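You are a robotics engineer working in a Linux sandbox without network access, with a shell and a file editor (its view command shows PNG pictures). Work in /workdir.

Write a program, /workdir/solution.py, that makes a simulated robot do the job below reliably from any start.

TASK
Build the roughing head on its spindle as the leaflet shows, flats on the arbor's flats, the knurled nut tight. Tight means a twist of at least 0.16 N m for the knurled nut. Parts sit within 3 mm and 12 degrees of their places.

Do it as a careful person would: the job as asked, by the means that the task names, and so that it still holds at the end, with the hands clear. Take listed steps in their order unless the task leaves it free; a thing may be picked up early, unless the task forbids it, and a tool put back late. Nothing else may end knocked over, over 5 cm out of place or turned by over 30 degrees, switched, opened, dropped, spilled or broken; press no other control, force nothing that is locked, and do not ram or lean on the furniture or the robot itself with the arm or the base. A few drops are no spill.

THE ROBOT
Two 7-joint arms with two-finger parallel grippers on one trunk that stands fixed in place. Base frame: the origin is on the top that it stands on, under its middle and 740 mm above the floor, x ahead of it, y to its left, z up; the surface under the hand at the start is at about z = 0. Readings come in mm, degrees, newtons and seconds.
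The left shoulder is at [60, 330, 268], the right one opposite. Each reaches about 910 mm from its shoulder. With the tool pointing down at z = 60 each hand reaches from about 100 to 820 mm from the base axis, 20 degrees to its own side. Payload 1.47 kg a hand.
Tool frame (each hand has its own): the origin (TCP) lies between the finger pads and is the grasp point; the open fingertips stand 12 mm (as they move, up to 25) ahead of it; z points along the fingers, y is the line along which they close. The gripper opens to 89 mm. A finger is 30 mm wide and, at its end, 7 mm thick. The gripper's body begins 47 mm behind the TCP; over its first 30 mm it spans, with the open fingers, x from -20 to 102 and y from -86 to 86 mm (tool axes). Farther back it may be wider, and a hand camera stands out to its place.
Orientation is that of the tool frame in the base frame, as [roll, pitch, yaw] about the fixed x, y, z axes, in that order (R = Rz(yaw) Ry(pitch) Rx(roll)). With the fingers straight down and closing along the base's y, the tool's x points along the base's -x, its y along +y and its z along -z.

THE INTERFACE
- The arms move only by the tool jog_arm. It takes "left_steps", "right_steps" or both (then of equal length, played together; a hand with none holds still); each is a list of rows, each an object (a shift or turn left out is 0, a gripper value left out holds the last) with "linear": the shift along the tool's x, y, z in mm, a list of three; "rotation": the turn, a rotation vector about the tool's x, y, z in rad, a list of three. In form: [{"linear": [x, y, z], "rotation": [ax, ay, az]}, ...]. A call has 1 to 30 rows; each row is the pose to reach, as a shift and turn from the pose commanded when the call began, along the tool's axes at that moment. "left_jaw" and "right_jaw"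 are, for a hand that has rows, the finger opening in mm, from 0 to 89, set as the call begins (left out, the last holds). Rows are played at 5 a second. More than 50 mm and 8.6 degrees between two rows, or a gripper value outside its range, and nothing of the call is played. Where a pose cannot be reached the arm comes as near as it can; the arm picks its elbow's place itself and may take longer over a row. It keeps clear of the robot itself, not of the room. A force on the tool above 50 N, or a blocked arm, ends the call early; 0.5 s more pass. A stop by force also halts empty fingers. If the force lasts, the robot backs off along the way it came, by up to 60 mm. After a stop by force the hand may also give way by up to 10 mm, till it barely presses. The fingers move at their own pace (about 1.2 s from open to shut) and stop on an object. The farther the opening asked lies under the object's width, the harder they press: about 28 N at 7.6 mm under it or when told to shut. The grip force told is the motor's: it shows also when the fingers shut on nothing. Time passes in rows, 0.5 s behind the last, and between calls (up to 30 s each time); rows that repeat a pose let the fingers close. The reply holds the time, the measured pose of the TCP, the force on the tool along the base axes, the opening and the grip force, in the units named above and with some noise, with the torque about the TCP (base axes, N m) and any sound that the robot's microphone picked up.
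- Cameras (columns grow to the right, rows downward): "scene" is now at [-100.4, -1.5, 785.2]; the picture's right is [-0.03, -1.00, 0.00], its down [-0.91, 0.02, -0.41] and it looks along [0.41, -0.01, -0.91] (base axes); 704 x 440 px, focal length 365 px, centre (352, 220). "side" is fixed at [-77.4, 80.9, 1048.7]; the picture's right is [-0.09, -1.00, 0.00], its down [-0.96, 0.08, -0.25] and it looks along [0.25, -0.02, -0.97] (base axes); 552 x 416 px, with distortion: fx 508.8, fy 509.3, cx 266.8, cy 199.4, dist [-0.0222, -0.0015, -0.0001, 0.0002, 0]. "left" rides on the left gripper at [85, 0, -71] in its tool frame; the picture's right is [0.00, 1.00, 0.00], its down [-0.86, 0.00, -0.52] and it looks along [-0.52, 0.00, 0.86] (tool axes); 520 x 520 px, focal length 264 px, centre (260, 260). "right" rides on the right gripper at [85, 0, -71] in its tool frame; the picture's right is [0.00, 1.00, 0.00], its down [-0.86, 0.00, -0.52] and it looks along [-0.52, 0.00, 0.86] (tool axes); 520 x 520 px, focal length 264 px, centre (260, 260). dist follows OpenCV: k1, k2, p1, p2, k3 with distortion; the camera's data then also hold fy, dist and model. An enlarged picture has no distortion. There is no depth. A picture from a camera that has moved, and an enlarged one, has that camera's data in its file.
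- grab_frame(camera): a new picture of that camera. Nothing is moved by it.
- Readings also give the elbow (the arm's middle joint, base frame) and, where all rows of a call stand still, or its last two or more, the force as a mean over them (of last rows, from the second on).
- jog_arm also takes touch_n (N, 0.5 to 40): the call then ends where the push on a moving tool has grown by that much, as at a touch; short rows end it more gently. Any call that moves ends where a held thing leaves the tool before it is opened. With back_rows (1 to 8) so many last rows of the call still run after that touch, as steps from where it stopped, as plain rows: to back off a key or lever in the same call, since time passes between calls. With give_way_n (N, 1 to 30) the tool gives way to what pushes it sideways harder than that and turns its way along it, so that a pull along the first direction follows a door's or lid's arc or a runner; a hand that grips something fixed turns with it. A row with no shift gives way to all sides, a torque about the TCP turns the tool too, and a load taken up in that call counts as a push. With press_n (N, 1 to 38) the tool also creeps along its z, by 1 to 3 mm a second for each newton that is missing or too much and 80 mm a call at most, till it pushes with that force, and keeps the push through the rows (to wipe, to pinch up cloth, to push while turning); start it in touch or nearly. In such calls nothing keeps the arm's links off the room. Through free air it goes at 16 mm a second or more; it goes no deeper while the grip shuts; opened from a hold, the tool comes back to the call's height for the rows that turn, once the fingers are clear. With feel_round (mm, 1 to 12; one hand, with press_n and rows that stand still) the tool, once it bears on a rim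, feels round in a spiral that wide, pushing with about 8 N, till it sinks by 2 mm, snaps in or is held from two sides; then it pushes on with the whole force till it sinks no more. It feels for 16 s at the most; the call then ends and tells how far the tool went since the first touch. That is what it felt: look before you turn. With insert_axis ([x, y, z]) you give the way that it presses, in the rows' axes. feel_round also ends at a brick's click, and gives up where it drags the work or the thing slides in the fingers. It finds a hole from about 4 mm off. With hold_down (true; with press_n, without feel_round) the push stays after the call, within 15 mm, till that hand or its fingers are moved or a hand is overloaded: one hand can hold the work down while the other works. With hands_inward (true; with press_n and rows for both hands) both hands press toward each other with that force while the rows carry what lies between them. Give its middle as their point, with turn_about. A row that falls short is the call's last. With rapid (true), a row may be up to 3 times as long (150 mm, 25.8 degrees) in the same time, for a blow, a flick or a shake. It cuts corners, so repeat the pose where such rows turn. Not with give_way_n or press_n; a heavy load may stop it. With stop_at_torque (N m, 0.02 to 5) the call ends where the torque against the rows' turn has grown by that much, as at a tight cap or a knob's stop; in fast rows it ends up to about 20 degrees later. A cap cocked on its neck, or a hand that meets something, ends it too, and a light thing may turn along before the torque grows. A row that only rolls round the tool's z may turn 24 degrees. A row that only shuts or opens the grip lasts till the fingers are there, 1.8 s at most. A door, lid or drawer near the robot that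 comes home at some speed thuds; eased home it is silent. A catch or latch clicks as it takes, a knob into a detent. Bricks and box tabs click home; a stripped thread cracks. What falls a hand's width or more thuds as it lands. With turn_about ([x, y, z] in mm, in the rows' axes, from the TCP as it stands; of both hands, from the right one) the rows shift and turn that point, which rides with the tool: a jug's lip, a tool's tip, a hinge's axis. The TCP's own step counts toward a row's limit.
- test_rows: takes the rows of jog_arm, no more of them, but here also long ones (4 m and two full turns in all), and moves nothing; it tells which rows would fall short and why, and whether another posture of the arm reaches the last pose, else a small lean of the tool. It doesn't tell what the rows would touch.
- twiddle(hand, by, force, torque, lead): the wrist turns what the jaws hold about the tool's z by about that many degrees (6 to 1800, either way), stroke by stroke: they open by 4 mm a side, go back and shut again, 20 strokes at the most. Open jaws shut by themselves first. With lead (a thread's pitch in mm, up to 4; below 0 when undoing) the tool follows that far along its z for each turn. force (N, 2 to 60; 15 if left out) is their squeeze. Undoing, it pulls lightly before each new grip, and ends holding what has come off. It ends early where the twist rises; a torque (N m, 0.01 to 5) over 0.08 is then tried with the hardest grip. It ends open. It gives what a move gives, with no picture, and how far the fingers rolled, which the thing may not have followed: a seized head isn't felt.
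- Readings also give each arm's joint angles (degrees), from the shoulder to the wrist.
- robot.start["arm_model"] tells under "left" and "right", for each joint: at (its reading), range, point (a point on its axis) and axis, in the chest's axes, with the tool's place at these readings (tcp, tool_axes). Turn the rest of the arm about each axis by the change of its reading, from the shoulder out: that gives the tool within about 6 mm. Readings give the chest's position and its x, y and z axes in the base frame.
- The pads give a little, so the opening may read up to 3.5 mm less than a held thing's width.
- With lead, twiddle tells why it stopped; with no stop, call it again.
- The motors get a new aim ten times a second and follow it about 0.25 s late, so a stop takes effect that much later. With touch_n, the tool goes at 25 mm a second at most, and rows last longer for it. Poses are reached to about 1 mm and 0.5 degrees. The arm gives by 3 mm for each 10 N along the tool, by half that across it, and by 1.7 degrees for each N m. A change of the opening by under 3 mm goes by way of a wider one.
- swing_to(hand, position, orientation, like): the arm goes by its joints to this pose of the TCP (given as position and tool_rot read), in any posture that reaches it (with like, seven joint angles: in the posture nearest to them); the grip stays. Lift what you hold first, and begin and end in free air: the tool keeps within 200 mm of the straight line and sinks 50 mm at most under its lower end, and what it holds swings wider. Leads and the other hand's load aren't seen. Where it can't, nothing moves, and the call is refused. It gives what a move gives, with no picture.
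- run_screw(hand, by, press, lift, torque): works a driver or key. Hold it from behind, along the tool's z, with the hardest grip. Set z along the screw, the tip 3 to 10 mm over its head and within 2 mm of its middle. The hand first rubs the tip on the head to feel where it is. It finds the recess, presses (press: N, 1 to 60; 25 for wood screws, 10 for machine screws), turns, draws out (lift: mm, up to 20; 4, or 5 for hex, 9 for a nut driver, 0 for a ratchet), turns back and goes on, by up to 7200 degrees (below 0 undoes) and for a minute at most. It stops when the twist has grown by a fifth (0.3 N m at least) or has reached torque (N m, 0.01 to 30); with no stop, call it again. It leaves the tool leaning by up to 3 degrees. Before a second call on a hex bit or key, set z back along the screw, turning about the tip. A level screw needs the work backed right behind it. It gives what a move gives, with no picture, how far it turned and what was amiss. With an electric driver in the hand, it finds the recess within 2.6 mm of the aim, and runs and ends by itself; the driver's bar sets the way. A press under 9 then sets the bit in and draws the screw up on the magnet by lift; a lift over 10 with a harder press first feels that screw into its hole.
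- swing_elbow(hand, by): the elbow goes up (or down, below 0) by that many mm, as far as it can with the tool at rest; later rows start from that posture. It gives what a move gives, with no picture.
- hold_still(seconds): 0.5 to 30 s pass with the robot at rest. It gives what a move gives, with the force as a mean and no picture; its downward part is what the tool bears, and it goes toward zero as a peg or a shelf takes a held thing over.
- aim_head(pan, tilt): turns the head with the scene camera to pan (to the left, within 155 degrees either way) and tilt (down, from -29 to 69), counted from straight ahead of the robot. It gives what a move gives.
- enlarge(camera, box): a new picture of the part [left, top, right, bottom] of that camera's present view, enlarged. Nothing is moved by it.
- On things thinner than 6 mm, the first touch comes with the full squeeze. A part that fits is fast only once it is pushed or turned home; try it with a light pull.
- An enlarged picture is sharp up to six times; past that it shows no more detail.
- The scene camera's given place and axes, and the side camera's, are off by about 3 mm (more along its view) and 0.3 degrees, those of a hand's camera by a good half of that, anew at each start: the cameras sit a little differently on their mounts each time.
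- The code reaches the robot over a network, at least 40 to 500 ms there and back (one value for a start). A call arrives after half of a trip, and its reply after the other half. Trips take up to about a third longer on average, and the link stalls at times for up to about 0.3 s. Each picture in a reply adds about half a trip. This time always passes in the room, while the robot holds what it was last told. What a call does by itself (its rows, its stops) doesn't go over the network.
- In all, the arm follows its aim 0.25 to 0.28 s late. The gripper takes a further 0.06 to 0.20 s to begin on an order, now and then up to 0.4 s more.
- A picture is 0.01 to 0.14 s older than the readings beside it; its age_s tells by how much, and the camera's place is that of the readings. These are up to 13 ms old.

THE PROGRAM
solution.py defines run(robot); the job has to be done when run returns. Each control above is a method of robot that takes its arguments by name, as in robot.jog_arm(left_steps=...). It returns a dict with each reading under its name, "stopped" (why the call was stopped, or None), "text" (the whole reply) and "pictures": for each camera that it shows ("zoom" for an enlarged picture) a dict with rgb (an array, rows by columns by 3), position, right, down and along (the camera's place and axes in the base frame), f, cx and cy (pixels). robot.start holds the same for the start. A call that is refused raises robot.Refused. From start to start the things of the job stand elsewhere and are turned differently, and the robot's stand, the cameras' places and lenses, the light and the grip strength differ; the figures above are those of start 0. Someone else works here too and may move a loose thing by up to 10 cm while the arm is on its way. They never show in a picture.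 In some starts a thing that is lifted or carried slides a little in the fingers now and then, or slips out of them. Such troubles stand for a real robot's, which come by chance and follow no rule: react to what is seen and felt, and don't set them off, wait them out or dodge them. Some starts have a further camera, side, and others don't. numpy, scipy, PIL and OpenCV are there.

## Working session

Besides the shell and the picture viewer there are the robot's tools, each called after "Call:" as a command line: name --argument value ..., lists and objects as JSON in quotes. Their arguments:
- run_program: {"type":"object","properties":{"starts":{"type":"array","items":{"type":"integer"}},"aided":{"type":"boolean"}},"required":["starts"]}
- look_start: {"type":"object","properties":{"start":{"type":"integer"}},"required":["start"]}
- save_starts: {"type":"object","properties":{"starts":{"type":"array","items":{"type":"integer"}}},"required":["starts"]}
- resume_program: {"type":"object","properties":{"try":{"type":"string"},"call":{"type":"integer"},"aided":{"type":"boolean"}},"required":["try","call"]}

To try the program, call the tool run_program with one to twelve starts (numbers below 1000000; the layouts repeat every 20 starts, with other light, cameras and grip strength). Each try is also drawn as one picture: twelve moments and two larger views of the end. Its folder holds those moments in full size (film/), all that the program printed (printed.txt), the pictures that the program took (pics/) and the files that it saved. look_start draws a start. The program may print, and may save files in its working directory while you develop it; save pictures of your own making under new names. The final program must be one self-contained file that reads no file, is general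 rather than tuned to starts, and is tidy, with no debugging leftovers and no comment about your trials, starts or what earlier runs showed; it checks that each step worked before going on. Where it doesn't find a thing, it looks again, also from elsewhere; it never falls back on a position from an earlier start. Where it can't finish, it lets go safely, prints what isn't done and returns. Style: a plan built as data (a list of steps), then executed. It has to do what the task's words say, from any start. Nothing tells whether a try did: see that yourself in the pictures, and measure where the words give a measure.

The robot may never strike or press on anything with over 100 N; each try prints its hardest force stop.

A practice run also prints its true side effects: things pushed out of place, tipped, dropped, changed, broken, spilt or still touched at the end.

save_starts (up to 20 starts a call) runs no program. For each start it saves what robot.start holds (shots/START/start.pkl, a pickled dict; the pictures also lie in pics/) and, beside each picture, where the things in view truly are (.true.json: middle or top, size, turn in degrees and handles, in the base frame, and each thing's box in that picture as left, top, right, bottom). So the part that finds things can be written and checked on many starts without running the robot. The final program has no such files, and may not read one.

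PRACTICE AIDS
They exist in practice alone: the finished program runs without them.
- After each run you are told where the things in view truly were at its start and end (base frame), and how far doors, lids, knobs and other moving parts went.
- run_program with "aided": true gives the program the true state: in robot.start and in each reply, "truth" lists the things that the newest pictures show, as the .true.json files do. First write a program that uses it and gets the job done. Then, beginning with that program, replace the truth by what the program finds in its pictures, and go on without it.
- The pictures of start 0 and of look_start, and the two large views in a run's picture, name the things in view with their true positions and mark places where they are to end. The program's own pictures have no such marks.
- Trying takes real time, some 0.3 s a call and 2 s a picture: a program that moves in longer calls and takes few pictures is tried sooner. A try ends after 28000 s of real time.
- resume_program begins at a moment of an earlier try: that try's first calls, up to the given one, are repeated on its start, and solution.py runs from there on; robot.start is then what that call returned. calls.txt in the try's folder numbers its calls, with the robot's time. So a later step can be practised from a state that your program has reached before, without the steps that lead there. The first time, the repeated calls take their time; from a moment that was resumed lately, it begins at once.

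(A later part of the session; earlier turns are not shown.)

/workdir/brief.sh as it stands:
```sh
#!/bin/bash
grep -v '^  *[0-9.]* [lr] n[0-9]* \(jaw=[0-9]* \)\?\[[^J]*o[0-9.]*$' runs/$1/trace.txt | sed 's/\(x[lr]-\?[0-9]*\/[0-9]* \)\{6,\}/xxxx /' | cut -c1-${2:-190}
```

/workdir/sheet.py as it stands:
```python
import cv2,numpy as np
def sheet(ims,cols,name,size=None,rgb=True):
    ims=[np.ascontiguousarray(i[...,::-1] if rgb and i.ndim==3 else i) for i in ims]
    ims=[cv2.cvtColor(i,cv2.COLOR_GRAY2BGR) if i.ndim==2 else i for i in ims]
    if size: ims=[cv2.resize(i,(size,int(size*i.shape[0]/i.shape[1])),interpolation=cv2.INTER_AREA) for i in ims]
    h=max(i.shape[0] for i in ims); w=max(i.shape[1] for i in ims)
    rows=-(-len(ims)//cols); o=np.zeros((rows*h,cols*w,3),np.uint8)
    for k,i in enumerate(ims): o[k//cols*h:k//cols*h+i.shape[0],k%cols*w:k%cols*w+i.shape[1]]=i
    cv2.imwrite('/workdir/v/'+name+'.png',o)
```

Call:
run_program --starts '[40,43,46,49,51,54]' --aided true

```text
start 40: the program ran to its end; ended at 635 s after 336 calls; force stops 0; side effects: rh steel was dropped, not set down; rh brass was dropped, not set down; picture: runs/025_start40/film.png
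truly, at the start (base frame, mm): back flange middle [139.0, 224.0, 6.0], turned -109.0 degrees; steel wire wheel middle [299.0, 47.0, 7.0], turned -162.0 degrees; brass wire wheel middle [275.0, 293.0, 7.0], turned -64.0 degrees; front flange middle [51.0, -160.0, 6.0], turned 101.0 degrees; knurled nut middle [166.0, -123.0, 8.0], turned 132.0 degrees; leaflet middle [497.0, 119.0, 133.0], turned -91.0 degrees
truly, at the end (base frame, mm): back flange middle [190.0, 101.0, 76.0], turned -91.0 degrees; steel wire wheel middle [190.0, 100.0, 88.0], turned -91.0 degrees; brass wire wheel middle [190.0, 100.0, 101.0], turned -91.0 degrees; front flange middle [190.0, 100.0, 113.0], turned -89.0 degrees; knurled nut middle [164.0, -124.0, 8.0], turned 135.0 degrees
Setback: the part slipped out of the fingers
Setback: the fingers didn't get hold of the back flange
DROP ok at 146 s
DROP back  [ 178. -111.] -> ([294.0, -56.0, 6.0], 0)
Setback: the part slipped out of the fingers
DROP ok at 237 s
DROP steel [221. -24.] -> ([227.0, -35.0, 7.0], 0)
DROP ok at 310 s
Setback: the part slipped out of the fingers
DROP ok at 331 s
DROP brass [284. 138.] -> ([270.0, 138.0, 7.0], 0)
Setback: the part slipped out of the fingers
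Setback: the part slipped out of the fingers
DROP ok at 494 s
Setback: the part slipped out of the fingers
DROP ok at 519 s
DROP front [293.   6.] -> ([199.0, -110.0, 6.0], 180)
Setback: the fingers didn't get down round the knurled nut
Setback: the fingers didn't get down round the knurled nut
Setback: the fingers didn't get down round the knurled nut
Setback: the fingers didn't get down round the knurled nut
Not done: toss; toss; toss; start the knurled nut; tighten the knurled nut; take the hands clear cpu 116

start 43: the program ran to its end; ended at 1017 s after 795 calls; force stops 0; side effects: rh brass was dropped, not set down; rh steel was dropped, not set down; picture: runs/025_start43/film.png
truly, at the start (base frame, mm): back flange middle [177.0, -43.0, 6.0], turned 96.0 degrees; steel wire wheel middle [183.0, -317.0, 7.0], turned 165.0 degrees; brass wire wheel middle [306.0, -275.0, 7.0], turned 12.0 degrees; front flange middle [222.0, -194.0, 6.0], turned -11.0 degrees; knurled nut middle [421.0, -320.0, 8.0], turned -33.0 degrees; leaflet middle [531.0, 5.0, 133.0], turned -106.0 degrees; parts bin middle [600.0, -550.0, 35.0], turned -87.0 degrees
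truly, at the end (base frame, mm): back flange middle [290.0, -99.0, 76.0], turned -89.0 degrees; steel wire wheel middle [290.0, -99.0, 88.0], turned 89.0 degrees; brass wire wheel middle [290.0, -100.0, 101.0], turned -91.0 degrees; front flange middle [290.0, -99.0, 113.0], turned 86.0 degrees; knurled nut middle [63.0, 11.0, 8.0], turned 37.0 degrees
DROP ok at 65 s
DROP back  [ 269. -220.] -> ([209.0, -407.0, 6.0], 0)
DROP ok at 252 s
DROP steel [246.  14.] -> ([254.0, 14.0, 7.0], 0)
DROP ok at 312 s
DROP brass [252.  13.] -> ([241.0, 12.0, 7.0], 0)
DROP ok at 402 s
DROP front [322.  33.] -> ([326.0, 27.0, 6.0], 0)
DROP ok at 461 s
DROP knurl [329.  68.] -> ([400.0, 21.0, 8.0], 0)
DROP ok at 495 s
DROP knurl [206.   9.] -> ([63.0, 11.0, 8.0], 0)
TUMBLED#74 knurl m0.12 [ -12. -764.   25.] tilt 74 ([63.0, 11.0, 8.0], 0) NONE
Setback: no hand gets a clear view of the knurled nut
TUMBLED#89 knurl m0.20 [559. 568.  19.] tilt 74 ([63.0, 11.0, 8.0], 0) 
Setback: no hand gets a clear view of the knurled nut
Setback: no hand gets a clear view of the knurled nut
TUMBLED#105 knurl m0.13 [ -6. 569.  19.] tilt 117 ([63.0, 11.0, 8.0], 0) NONE
Setback: no hand gets a clear view of the knurled nut
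Not done: toss; start the knurled nut; tighten the knurled nut; take the hands clear cpu 281

start 46: the program ran to its end; ended at 958 s after 436 calls; force stops 0; side effects: rh brass was dropped, not set down; rh nut was dropped, not set down; rh steel was dropped, not set down; picture: runs/025_start46/film.png
truly, at the start (base frame, mm): back flange middle [374.0, 162.0, 6.0], turned -33.0 degrees; steel wire wheel middle [289.0, 21.0, 7.0], turned -82.0 degrees; brass wire wheel middle [172.0, 251.0, 7.0], turned 56.0 degrees; front flange middle [264.0, 310.0, 6.0], turned -142.0 degrees; knurled nut middle [376.0, -15.0, 8.0], turned 1.0 degrees; leaflet middle [556.0, 184.0, 133.0], turned -88.0 degrees
truly, at the end (base frame, mm): back flange middle [290.0, 200.0, 76.0], turned -97.0 degrees; steel wire wheel middle [290.0, 200.0, 88.0], turned -90.0 degrees; brass wire wheel middle [290.0, 200.0, 101.0], turned 89.0 degrees; front flange middle [290.0, 200.0, 113.0], turned -90.0 degrees; knurled nut middle [290.0, 200.0, 127.0], turned -72.0 degrees
Setback: the fingers didn't get hold of the back flange
DROP ok at 98 s
DROP back  [251.  27.] -> ([249.0, 39.0, 13.0], 21)
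TUMBLED#18 back  m0.54 [249.  39.  12.] tilt 23 ([249.0, 39.0, 13.0], 21) 
DROP ok at 240 s
DROP steel [360. 364.] -> ([339.0, 312.0, 7.0], 0)
DROP ok at 342 s
DROP brass [316.   0.] -> ([305.0, 5.0, 7.0], 0)
DROP ok at 477 s
DROP front [212.  55.] -> ([208.0, 57.0, 6.0], 0)
DROP ok at 541 s
DROP knurl [325.  62.] -> ([307.0, 31.0, 8.0], 0)
DROP ok at 568 s
DROP knurl [286. 377.] -> ([150.0, 204.0, 8.0], 180)
TUMBLED#70 knurl m0.61 [150. 203.   9.] tilt 180 ([150.0, 204.0, 8.0], 180) 
TUMBLED#74 knurl m0.32 [339.  58.  15.] tilt 90 ([338.0, 58.0, 14.0], 90) 
DROP ok at 745 s
DROP knurl [363. 108.] -> ([378.0, 164.0, 8.0], 0)
The roughing head is built and its nut is tight. cpu 158

start 49: the program ran to its end; ended at 994 s after 624 calls; force stops 0; side effects: rh nut was dropped, not set down; rh brass was dropped, not set down; picture: runs/025_start49/film.png
truly, at the start (base frame, mm): back flange middle [246.0, 129.0, 6.0], turned -106.0 degrees; steel wire wheel middle [318.0, -13.0, 7.0], turned 31.0 degrees; brass wire wheel middle [136.0, 2.0, 7.0], turned -6.0 degrees; front flange middle [95.0, -173.0, 6.0], turned 160.0 degrees; knurled nut middle [287.0, -449.0, 8.0], turned 35.0 degrees; leaflet middle [536.0, 38.0, 133.0], turned -87.0 degrees
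truly, at the end (base frame, mm): back flange middle [240.0, -100.0, 76.0], turned -89.0 degrees; steel wire wheel middle [240.0, -99.0, 88.0], turned -92.0 degrees; brass wire wheel middle [240.0, -100.0, 101.0], turned 90.0 degrees; front flange middle [240.0, -99.0, 113.0], turned 89.0 degrees; knurled nut middle [437.0, -165.0, 15.0], turned 134.0 degrees
DROP ok at 65 s
DROP back  [ 304. -184.] -> ([322.0, -190.0, 6.0], 0)
DROP ok at 168 s
DROP steel [337.  25.] -> ([323.0, 32.0, 7.0], 0)
DROP ok at 230 s
DROP brass [343. -47.] -> ([337.0, -58.0, 7.0], 0)
DROP ok at 317 s
DROP front [167.  79.] -> ([151.0, 48.0, 6.0], 0)
DROP ok at 373 s
DROP knurl [ 322. -194.] -> ([437.0, -165.0, 15.0], 90)
Setback: no hand gets a clear view of the knurled nut
TUMBLED#74 knurl m0.25 [-60. 571.  30.] tilt 113 ([437.0, -165.0, 15.0], 90) 
Setback: the fingers didn't get hold of the knurled nut
TUMBLED#78 knurl m0.27 [-62. 568.  24.] tilt 112 ([437.0, -165.0, 15.0], 90) 
Setback: the fingers didn't get hold of the knurled nut
TUMBLED#82 knurl m0.02 [-78. 568.  23.] tilt 123 ([437.0, -165.0, 15.0], 90) NONE
TUMBLED#89 knurl m0.13 [-33. 564.  14.] tilt 110 ([437.0, -165.0, 15.0], 90) NONE
TUMBLED#96 knurl m0.23 [229. -56.  16.] tilt 114 ([437.0, -165.0, 15.0], 90) 
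Setback: no hand gets a clear view of the knurled nut
Not done: toss; toss; start the knurled nut; tighten the knurled nut; take the hands clear cpu 264

start 51: the program ran to its end; ended at 868 s after 428 calls; force stops 0; side effects: rh steel on the floor; rh steel was dropped, not set down; picture: runs/025_start51/film.png
truly, at the start (base frame, mm): back flange middle [105.0, 124.0, 6.0], turned -49.0 degrees; steel wire wheel middle [171.0, -34.0, 7.0], turned -138.0 degrees; brass wire wheel middle [370.0, -50.0, 7.0], turned 113.0 degrees; front flange middle [151.0, -200.0, 6.0], turned 72.0 degrees; knurled nut middle [253.0, -367.0, 8.0], turned 150.0 degrees; leaflet middle [556.0, -27.0, 133.0], turned -91.0 degrees
truly, at the end (base frame, mm): back flange middle [290.0, -101.0, 76.0], turned -90.0 degrees; steel wire wheel middle [-3438.0, 1058.0, -711.0], turned -13.0 degrees; brass wire wheel middle [370.0, -50.0, 7.0], turned 113.0 degrees; front flange middle [151.0, -200.0, 6.0], turned 72.0 degrees; knurled nut middle [253.0, -367.0, 8.0], turned 150.0 degrees
DROP ok at 70 s
DROP back  [242.  56.] -> ([238.0, 62.0, 6.0], 0)
Setback: the part slipped out of the fingers
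DROP ok at 153 s
DROP steel [192. -53.] -> ([189.0, -36.0, 7.0], 0)
Setback: the part slipped out of the fingers
TUMBLED#44 steel m-0.17 [309. 166.  35.] tilt 75 ([-3438.0, 1058.0, -711.0], 90) NONE
TUMBLED#54 steel m-0.00 [132.  41.  24.] tilt 73 ([-3438.0, 1058.0, -711.0], 90) NONE
TUMBLED#64 steel m-0.14 [ 338. -468.   38.] tilt 75 ([-3438.0, 1058.0, -711.0], 90) NONE
TUMBLED#74 steel m-0.18 [ 166. -577.   30.] tilt 78 ([-3438.0, 1058.0, -711.0], 90) NONE
TUMBLED#84 steel m-0.17 [320. 273.  38.] tilt 77 ([-3438.0, 1058.0, -711.0], 90) NONE
TUMBLED#94 steel m0.31 [ 295. -175.   39.] tilt 75 ([-3438.0, 1058.0, -711.0], 90) 
Setback: the fingers didn't get down round the steel wire wheel
TUMBLED#100 steel m0.24 [ 296. -156.   34.] tilt 59 ([-3438.0, 1058.0, -711.0], 90) 
Setback: the fingers didn't get hold of the steel wire wheel
TUMBLED#106 steel m0.23 [ 297. -157.   35.] tilt 59 ([-3438.0, 1058.0, -711.0], 90) 
Setback: the fingers didn't get hold of the steel wire wheel
Not done: seat the steel wire wheel; toss; seat the brass wire wheel; toss; seat the front flange; toss; toss; cpu 281

start 54: the program ran to its end; ended at 880 s after 601 calls; force stops 0; side effects: none; picture: runs/025_start54/film.png
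truly, at the start (base frame, mm): back flange middle [185.0, 132.0, 6.0], turned 113.0 degrees; steel wire wheel middle [338.0, 192.0, 7.0], turned -22.0 degrees; brass wire wheel middle [201.0, -42.0, 7.0], turned -84.0 degrees; front flange middle [66.0, -160.0, 6.0], turned -19.0 degrees; knurled nut middle [164.0, 36.0, 8.0], turned 26.0 degrees; leaflet middle [542.0, -16.0, 133.0], turned -151.0 degrees
truly, at the end (base frame, mm): back flange middle [276.0, 78.0, 76.0], turned 51.0 degrees; steel wire wheel middle [276.0, 79.0, 88.0], turned 46.0 degrees; brass wire wheel middle [276.0, 78.0, 101.0], turned -136.0 degrees; front flange middle [276.0, 78.0, 113.0], turned -141.0 degrees; knurled nut middle [356.0, -71.0, 11.0], turned 11.0 degrees
DROP ok at 104 s
DROP back  [344. 202.] -> ([366.0, 243.0, 6.0], 180)
DROP ok at 171 s
Setback: the part slipped out of the fingers
DROP ok at 192 s
DROP steel [406. 197.] -> ([393.0, 355.0, 7.0], 180)
DROP ok at 297 s
DROP brass [446. 152.] -> ([443.0, 151.0, 7.0], 0)
DROP ok at 388 s
DROP front [284. 261.] -> ([296.0, 294.0, 6.0], 0)
Setback: the part slipped out of the fingers
DROP ok at 470 s
DROP knurl [188.  29.] -> ([356.0, -71.0, 11.0], 180)
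TUMBLED#81 knurl m0.17 [548. 747.  22.] tilt 107 ([356.0, -71.0, 11.0], 180) NONE
Setback: no hand gets a clear view of the knurled nut
Setback: no hand gets a clear view of the knurled nut
TUMBLED#102 knurl m0.08 [551. 734.  21.] tilt 105 ([356.0, -71.0, 11.0], 180) NONE
Setback: no hand gets a clear view of the knurled nut
Setback: no hand gets a clear view of the knurled nut
Not done: toss; toss; start the knurled nut; tighten the knurled nut; take the hands clear cpu 230
```

```bash
cd /workdir && ./brief.sh 025_start40 200 | tail -32 | grep -v SIGHT | head -16; for r in 49 54; do echo == $r; ./brief.sh 025_start$r 150 | awk '/^DROP knurl/,0' | grep 'knurl\|search' | head -16; done; python - <<'E'
from ld import *
ims=[cv2.imread(f'runs/025_start{r}/film.png')[600:,:640,::-1] for r in (40,43,49,54)]
sheet(ims,2,'a')
E
```

```text
   grasp right yaw 63 lean 0 [ 163.1 -126.8   16. ] tilt 0
   FIT#82 knurled nut [ 164.22 -124.44   16.67] yaw 0.0 tilt [-0.28 -0.48] met 0.94 1.00 sup 1.37 collar 0.02 
> grip knurled nut  
  578.0 r n7 touch=7 [164.6 -123.2 63.6] tw-0 e[0.6 1.6 35.5] JOINTS [-49.7, 103.8, 100.7, 167.7, -82.4, 105.7, 54.7] F[0 0 0] T-0.01 o50.0 right hand out of reach, approached as far as the arm can: r
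  579.1 r n9 touch=7 [164.7 -123.3 63.6] tw0 e[0.7 1.5 35.5] JOINTS [-49.7, 103.8, 100.7, 167.7, -82.4, 105.7, 54.7] F[0 0 0] T0.02 o50.0 right hand out of reach, approached as far as the arm can: row
Setback: the fingers didn't get down round the knurled nut
   grasp right yaw 33 lean 0 [ 167.1 -122.8   16. ] tilt 0
   FIT#84 knurled nut [ 164.11 -124.42   16.58] yaw 0.0 tilt [-0.49 -0.2 ] met 0.94 1.00 sup 1.36 collar 0.05 
> grip knurled nut  
  591.3 r n7 touch=7 [164.1 -124.9 76.7] tw-31 e[0.3 -0.3 48.6] JOINTS [-52.7, 92.0, 105.8, 168.0, -74.9, 94.8, 83.1] F[0 1 0] T0.00 o50.1 right hand out of reach, approached as far as the arm can: ro
  592.6 r n13 touch=7 [164.3 -123.7 72.9] tw-31 e[0.5 0.9 44.8] JOINTS [-52.0, 93.8, 104.3, 167.9, -76.7, 96.3, 83.6] F[0 0 0] T0.03 o50.1 right hand out of reach, approached as far as the arm can: ro
Setback: the fingers didn't get down round the knurled nut
  594.4 r n3 jaw=62.1 [164.4 -123.8 72.9] tw-31 e[0.1 -0.1 0. ] F[0 -2 0] T0.00 o62.1
xr30/0 xr40/0 xr50/0    grasp right yaw 3 lean 0 [ 165.1 -124.8   16. ] tilt 0
   FIT#86 knurled nut [ 163.99 -124.24   16.79] yaw 0.1 tilt [-0.64  0.14] met 0.96 1.00 sup 1.37 collar 0.02 
> grip knurled nut  
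== 49
DROP knurl [ 322. -194.] -> ([437.0, -165.0, 15.0], 90)
> search 
   SIGHT#57 knurl 0.37 [ 428. -162.]
   SIGHT#58 knurl 1.42 [ 428. -162.]
xxxx > search 
   SIGHT#59 knurl 0.27 [556. 562.] WRONG [[437.0, -165.0, 15.0], 90]
   SIGHT#60 knurl 0.97 [ 444. -148.]
> search 
   SIGHT#61 knurl 0.27 [546. 552.] WRONG [[437.0, -165.0, 15.0], 90]
   SIGHT#62 knurl 0.98 [ 444. -174.]
xxxx > search 
   SIGHT#63 knurl 0.23 [540. 546.] WRONG [[437.0, -165.0, 15.0], 90]
   SIGHT#64 knurl 0.79 [ 428. -162.]
xxxx > search 
   SIGHT#65 knurl 0.19 [542. 548.] WRONG [[437.0, -165.0, 15.0], 90]
   SIGHT#66 knurl 0.54 [ 442. -148.]
== 54
DROP knurl [188.  29.] -> ([356.0, -71.0, 11.0], 180)
> search 
   SIGHT#70 knurl 0.24 [-16. 342.] WRONG [[356.0, -71.0, 11.0], 180]
   SIGHT#71 knurl 0.54 [ 66. 662.] WRONG [[356.0, -71.0, 11.0], 180]
   SIGHT#72 knurl 0.47 [172. 744.] WRONG [[356.0, -71.0, 11.0], 180]
   SIGHT#73 knurl 0.31 [270. 800.] WRONG [[356.0, -71.0, 11.0], 180]
   SIGHT#74 knurl 0.36 [402. 840.] WRONG [[356.0, -71.0, 11.0], 180]
   SIGHT#75 knurl 0.74 [550. 846.] WRONG [[356.0, -71.0, 11.0], 180]
   SIGHT#76 knurl 0.74 [544. 750.] WRONG [[356.0, -71.0, 11.0], 180]
   SIGHT#77 knurl 1.31 [540. 768.] WRONG [[356.0, -71.0, 11.0], 180]
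   SIGHT#78 knurl 1.13 [538. 774.] WRONG [[356.0, -71.0, 11.0], 180]
   FIT#79 knurled nut None met 0.23 0.34 sup 0.51 collar 0.06 [545.7  783.86  14.29] yaw 1.5 tilt [-0.96 -0.37]
   SIGHT#80 knurl 1.13 [536. 776.] WRONG [[356.0, -71.0, 11.0], 180]
TUMBLED#81 knurl m0.17 [548. 747.  22.] tilt 107 ([356.0, -71.0, 11.0], 180) NONE
> search 
   SIGHT#82 knurl 0.25 [-16. 342.] WRONG [[356.0, -71.0, 11.0], 180]
```

View /workdir/v/a.png

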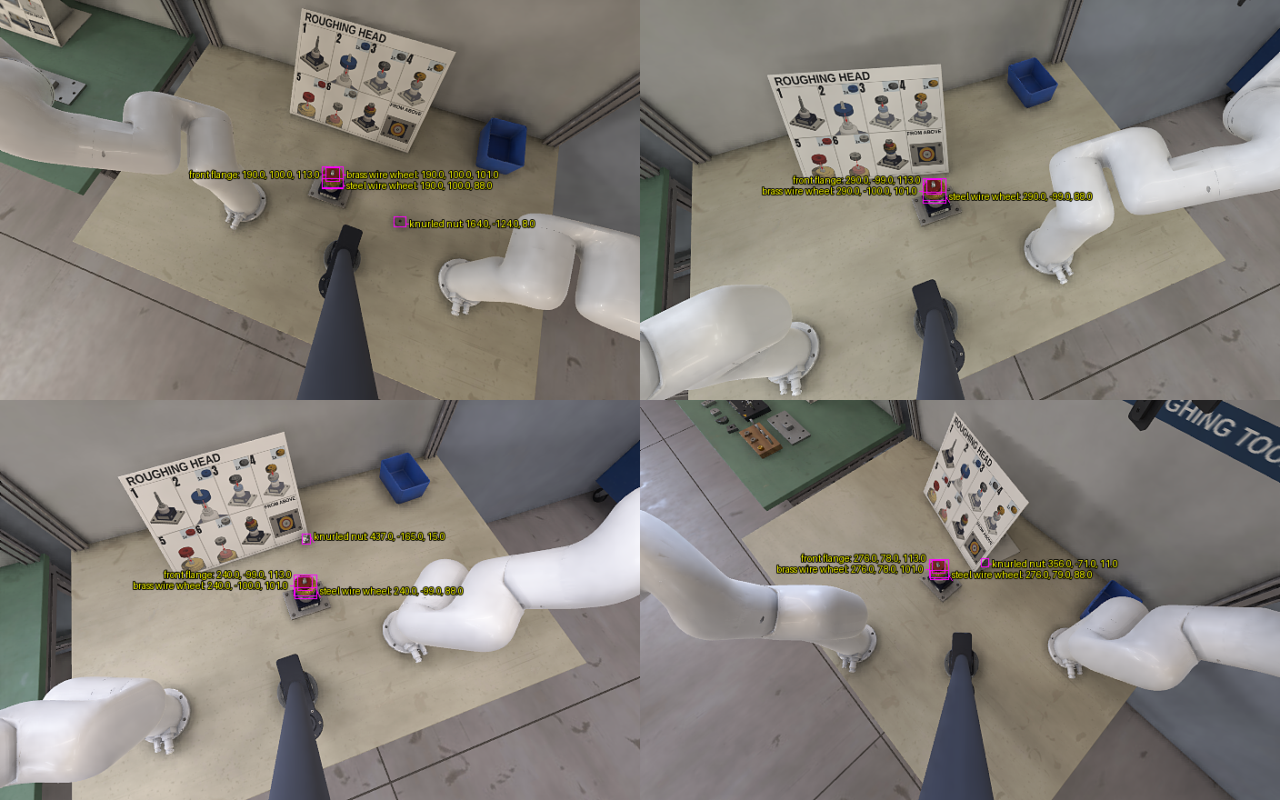

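```bash
cd /workdir && wc -l src/*.py && cat build.sh && cat src/00_head.py src/10_view.py src/12_parts.py
```

```text
  125 src/00_head.py
  102 src/10_view.py
   63 src/12_parts.py
   80 src/14_edges.py
  184 src/16_fit.py
  111 src/20_room.py
  175 src/30_arm.py
  527 src/40_job.py
   31 src/50_run.py
 1398 total
#!/bin/bash
cd /workdir
if [ "$1" = final ]; then cat src/*.py | grep -v '# DEV$' > solution.py; else cat src/*.py devhook.py > solution.py; fi
python -c "import ast;ast.parse(open('solution.py').read())" && wc -l solution.py
"""Builds the roughing head on its spindle: two flanges, two wire wheels and the knurled nut.

Lengths are in mm, angles in degrees, and places in the base frame unless a name says otherwise.
"""
from dataclasses import dataclass
from itertools import product

import cv2
import numpy as np
from scipy.optimize import least_squares
from scipy.spatial.transform import Rotation


# ------------------------------------------------------------------ the job

@dataclass(frozen=True)
class Part:
    name: str
    radius: float
    height: float
    face: float     # radius of the flat top face
    seat: float     # height of its underside in the finished head
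    tint: tuple     # its blueness and redness against the table
    keyed: bool = True      # a disc with two flats in its bore and both faces alike; else the nut

    @property
    def drums(self):
        """Its cylinders as (radius, top, bottom), from its top face down; the fingers take the first."""
        if self.keyed:
            return [(self.radius, 0.0, -self.height)]
        return [(self.radius, 0.0, COLLAR_HEIGHT - self.height), (COLLAR_RADIUS, COLLAR_HEIGHT - self.height, -self.height)]

    def middle(self, frame):
        """The middle of its rim. A part's frame lies in the middle of its top face, with x along the bore's flats."""
        return frame.outer([0, 0, self.drums[0][2] / 2])

    def lowest(self, frame):
        slope = np.hypot(*frame.axes[:2, 2])
        return min(frame.outer([0, 0, z])[2] - radius * slope for radius, *ends in self.drums for z in ends)


COLLAR_RADIUS, COLLAR_HEIGHT = 9.0, 5.0     # under the nut
BACK_FLANGE = Part("back flange", 22.0, 11.0, 21.43, 70.0, (0.74, -0.40))
STEEL_WHEEL = Part("steel wire wheel", 29.0, 13.0, 17.5, 81.0, (0.15, -0.04))
BRASS_WHEEL = Part("brass wire wheel", 29.0, 13.0, 17.5, 94.0, (-0.90, 0.21))
FRONT_FLANGE = Part("front flange", 18.0, 11.0, 17.4, 107.5, (-0.46, 0.89))
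NUT = Part("knurled nut", 15.0, 16.0, 14.8, 119.0, (0.06, 0.0), keyed=False)
PARTS = (BACK_FLANGE, STEEL_WHEEL, BRASS_WHEEL, FRONT_FLANGE, NUT)


# ------------------------------------------------------------------ geometry

UP = np.array([0.0, 0.0, 1.0])


def wrap(angle, period=360.0):
    return (angle + period / 2) % period - period / 2


def heading(angle):
    a = np.radians(angle)
    return np.stack([np.cos(a), np.sin(a), 0 * a], -1)


def bearing(vector):
    return np.degrees(np.arctan2(vector[1], vector[0]))


def turn(rotvec):
    return Rotation.from_rotvec(rotvec, degrees=True).as_matrix()


def at_height(point, z):
    return np.array([point[0], point[1], z], float)


def apart(a, b):
    """Distance on the table."""
    return float(np.hypot(a[0] - b[0], a[1] - b[1]))


def within(points, place, radius):
    return np.hypot(points[..., 0] - place[0], points[..., 1] - place[1]) < radius


@dataclass
class Frame:
    origin: np.ndarray
    axes: np.ndarray

    @staticmethod
    def level(point, yaw):
        return Frame(np.array(point, float), turn(UP * yaw))

    @property
    def yaw(self):
        return bearing(self.axes[:, 0])

    @property
    def tilt(self):
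        return np.degrees(np.arccos(np.clip(self.axes[2, 2], -1, 1)))

    def outer(self, points):
        return self.origin + np.asarray(points, float) @ self.axes.T

    def inner(self, points):
        return (np.asarray(points, float) - self.origin) @ self.axes

    def __matmul__(self, other):
        return Frame(self.outer(other.origin), self.axes @ other.axes)

    def inverse(self):
        return Frame(-self.origin @ self.axes, self.axes.T)

    def shifted(self, by):
        return Frame(self.origin + by, self.axes)

    def resembles(self, other, distance, angle):
        turned = np.degrees(Rotation.from_matrix(self.axes.T @ other.axes).magnitude())
        return np.linalg.norm(self.origin - other.origin) < distance and turned < angle

    def nudged(self, change):
        """This frame after a shift (three values) and a turn (three more) along its own axes."""
        return self @ Frame(np.asarray(change[:3], float), turn(change[3:6]))


# ------------------------------------------------------------------ pictures

class View:
    """A picture with the camera that took it."""

    def __init__(self, picture, mount=np.zeros(6)):
        self.rgb = np.asarray(picture["rgb"], np.uint8)
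        self.f, self.centre = picture["f"], np.array([picture["cx"], picture["cy"]]) - 0.5
        axes = np.column_stack([picture["right"], picture["down"], picture["along"]])
        self.told = Frame(np.array(picture["position"], float), Rotation.from_matrix(axes).as_matrix())
        self.camera = self.told.nudged(mount)
        self.smooth = cv2.GaussianBlur(self.rgb.astype(np.float32), (0, 0), 0.7)
        self.log = np.log(self.smooth + 8.0)

    def pixels(self, points, camera=None):
        local = (camera or self.camera).inner(points)
        return self.centre + self.f * local[..., :2] / np.maximum(local[..., 2:], 1e-3)

    def shows(self, pixels, margin=1.0):
        size = np.array(self.rgb.shape[1::-1]) - 1 - margin
        return np.all((pixels >= margin) & (pixels <= size), -1)

    def colours(self, points):
        """Log colours at a 2-D array of points, and which of them lie in the picture."""
        pixels = np.clip(self.pixels(points), -9.0, 9999.0).astype(np.float32)
        return cv2.remap(self.log, pixels, None, cv2.INTER_LINEAR, borderMode=cv2.BORDER_REPLICATE), self.shows(pixels)


def table_grid(xs, ys, z):
    x, y = np.meshgrid(xs, ys, indexing="ij")
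    return np.stack([x, y, np.full_like(x, z)], -1)


# Patterns are lists of (x, y, z, r, g, b): a spot in the thing's own frame and its rough colour.
PAPER, INK, NAVY, METAL = (200, 200, 200), (70, 70, 72), (32, 33, 52), (150, 148, 148)
BOARD_LEAN, BOARD_HALF_WIDTH, BOARD_TOP, BOARD_DEPTH = 28.0, 210.0, 265.0, 193.0


def on_board(across, up, colour):
    lean = np.radians(BOARD_LEAN)
    return (up * np.sin(lean), -across, up * np.cos(lean), *colour)


LEAFLET_PATTERN = np.array(
    [on_board(*spot) for spot in (
        (-150, 190, (50, 50, 60)), (-64, 210, (35, 60, 110)), (-38, 210, (35, 60, 110)), (49, 231, INK),
        (149, 231, (150, 105, 40)), (-150, 80, (135, 40, 40)), (-150, 25, (165, 145, 95)), (-50, 81, (110, 110, 108)),
        (-50, 35, (180, 115, 115)), (50, 57, (50, 50, 60)), (50, 100, (115, 70, 40)), (115, 70, (115, 110, 105)),
        (187, 70, (115, 110, 105)), (150, 54, (150, 105, 45)), (150, 86, (150, 105, 45)), (-114, 131, (135, 40, 40)))]
    + [on_board(across, up, PAPER) for across in (-190, -108, -88, -8, 14, 90) for up in (95, 235)]
    + [on_board(across, up, PAPER) for across, up in (
        (-150, 125), (-60, 120), (-100, 40), (-5, 25), (90, 20), (150, 20), (150, 118), (-195, 50), (110, 235), (190, 235))])

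SPINDLE_PATTERN = np.array(
    [(x, y, 35, *NAVY) for x in (-28, 28) for y in (-24, -12, 12, 24)]
    + [(x, y, 35, *NAVY) for x in (-18, 18) for y in (-25, 25)]
    + [(*(18 * heading(a)[:2]), 60, *METAL) for a in range(0, 360, 45)]
    + [(x, y, 6, *METAL) for x in (-52, -44, 44, 52) for y in (-18, 0, 18)]
    + [(x, y, 6, *METAL) for x in (-30, -10, 10, 30) for y in (-40, 40)], float)


def find_pattern(views, pattern, xs, ys, yaws, count=1):
    """The places where a pattern fits best, as (score, frame); each view adds its correlation."""
    step = xs[1] - xs[0]
    pad = int(np.hypot(pattern[:, 0], pattern[:, 1]).max() / step) + 2
    wide = [np.arange(-pad, len(axis) + pad) * step + axis[0] for axis in (xs, ys)]
    wanted = np.log(pattern[:, 3:] + 8.0)
    wanted = (wanted - wanted.mean(0)).astype(np.float32)
    scores = np.zeros((len(yaws), len(xs), len(ys)), np.float32)
    for view in views:
        layers = {z: view.colours(table_grid(*wide, z)) for z in set(pattern[:, 2])}
        for score, yaw in zip(scores, yaws):
            total = squares = product = seen = 0
            cells = np.rint(pattern[:, :3] @ turn(UP * yaw).T / step).astype(int) + pad
            for (i, j, _), z, colour in zip(cells, pattern[:, 2], wanted):
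                window = np.s_[i:i + len(xs), j:j + len(ys)]
                found = layers[z][0][window]
                total, squares, product = total + found, squares + found * found, product + found * colour
                seen = seen + layers[z][1][window]
            spread = (squares - total * total / len(pattern)).sum(-1) + 0.1 * len(pattern)
            match = product.sum(-1) / np.sqrt(spread * (wanted ** 2).sum())
            score += np.where(seen > 0.7 * len(pattern), np.maximum(match, 0) ** 3, 0)
    best = []
    for _ in range(count):
        k, i, j = np.unravel_index(scores.argmax(), scores.shape)
        best.append((float(scores[k, i, j]), Frame.level([xs[i], ys[j], 0], yaws[k])))
        scores[:, max(i - 10, 0):i + 11, max(j - 10, 0):j + 11] = 0
    return best


def find_leaflet(views):
    """The middle of the leaflet's foot, with x pointing into the board."""
    return find_pattern(views, LEAFLET_PATTERN, np.arange(250, 720, 6.0), np.arange(-450, 450, 6.0),
                        np.arange(-78, 79, 3.0))[0]


def find_spindles(views):
    """Likely places of the spindle, with x along its plate and so along the arbor's flats."""
    return find_pattern(views, SPINDLE_PATTERN, np.arange(100, 600, 4.0), np.arange(-500, 500, 4.0),
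                        np.arange(0, 180, 10.0), count=3)


SIGHT_STEP, SIGHT_HEIGHT = 2.0, 11.0


def ring(layer, radius, count=12):
    """The layer as seen from each cell at `count` points on a circle round it."""
    reach = int(radius / SIGHT_STEP) + 1
    wide = cv2.copyMakeBorder(layer, reach, reach, reach, reach, cv2.BORDER_REPLICATE)
    cells = np.rint(heading(np.arange(count) * 360 / count)[:, :2] * radius / SIGHT_STEP).astype(int) + reach
    return np.array([wide[i:i + layer.shape[0], j:j + layer.shape[1]] for i, j in cells])


def shades(colours):
    """Lightness, blueness and redness of log colours."""
    r, g, b = np.moveaxis(colours, -1, 0)
    return (r + g + b) / 3, b - (r + g) / 2, r - g


def table_contrast(view, xs, ys):
    """How the picture, laid on the table, differs from the table round about, and where it shows the table."""
    colours, seen = view.colours(table_grid(xs, ys, SIGHT_HEIGHT))
    small = np.clip((colours[::3, ::3] - 2.0) * 70, 0, 255).astype(np.uint8)
    table = cv2.resize(cv2.medianBlur(np.ascontiguousarray(small), 25), colours.shape[1::-1]) / np.float32(70) + 2.0
    return shades(colours - table), seen


def likeness(part, light, blue, red):
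    """For each cell, from 0 to 1: how much it looks like the middle of this part."""
    def quantile(layer, radius, rank):
        return np.sort(ring(layer, radius), 0)[rank]

    off_tint = np.hypot(blue - part.tint[0], red - part.tint[1]) / (0.1 + 0.3 * np.hypot(*part.tint))
    coloured = np.exp(-quantile(off_tint, 0.65 * part.radius, 8) ** 2)
    not_table = np.hypot(np.hypot(blue, red) * 3, light)
    bore = quantile(light, 10, 2) - cv2.erode(cv2.blur(light, (2, 2)), np.ones((2, 2)))
    if part.keyed:
        body = np.clip(quantile(not_table, 0.8 * part.radius, 1) / 0.55, 0, 1) ** 2
        bore = np.clip(0.3 + bore / 0.5, 0, 1)
        around = quantile(not_table, part.radius + 14, 6)
    else:
        body = np.clip(quantile(not_table, 11, 4) / 0.25, 0.3, 1)
        bore = np.clip(bore / 0.7, 0, 1)
        around = quantile(not_table, part.radius + 10, 7)
    return coloured * body * bore * np.exp(-(around / 0.4) ** 2)


def sight_parts(views, parts, chances, hidden, area=(-120, 700, -700, 700)):
    """For each part its likeliest place on the table, as (score, place)."""
    xs, ys = np.arange(*area[:2], SIGHT_STEP), np.arange(*area[2:], SIGHT_STEP)
    grid = table_grid(xs, ys, 0.0)
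    scores = {part: 0 for part in parts}
    for view in views:
        contrast, seen = table_contrast(view, xs, ys)
        seen &= ~hidden(view, grid)
        for part in parts:
            score = likeness(part, *contrast) * seen
            scores[part] = scores[part] + cv2.dilate(score, np.ones((3, 3))) + 0.1 * score
    found = {}
    for part, score in scores.items():
        score = cv2.blur(score, (3, 3)) * chances(part, grid)
        cell = np.unravel_index(score.argmax(), score.shape)
        found[part] = (float(score[cell]), grid[cell])
    return found
```

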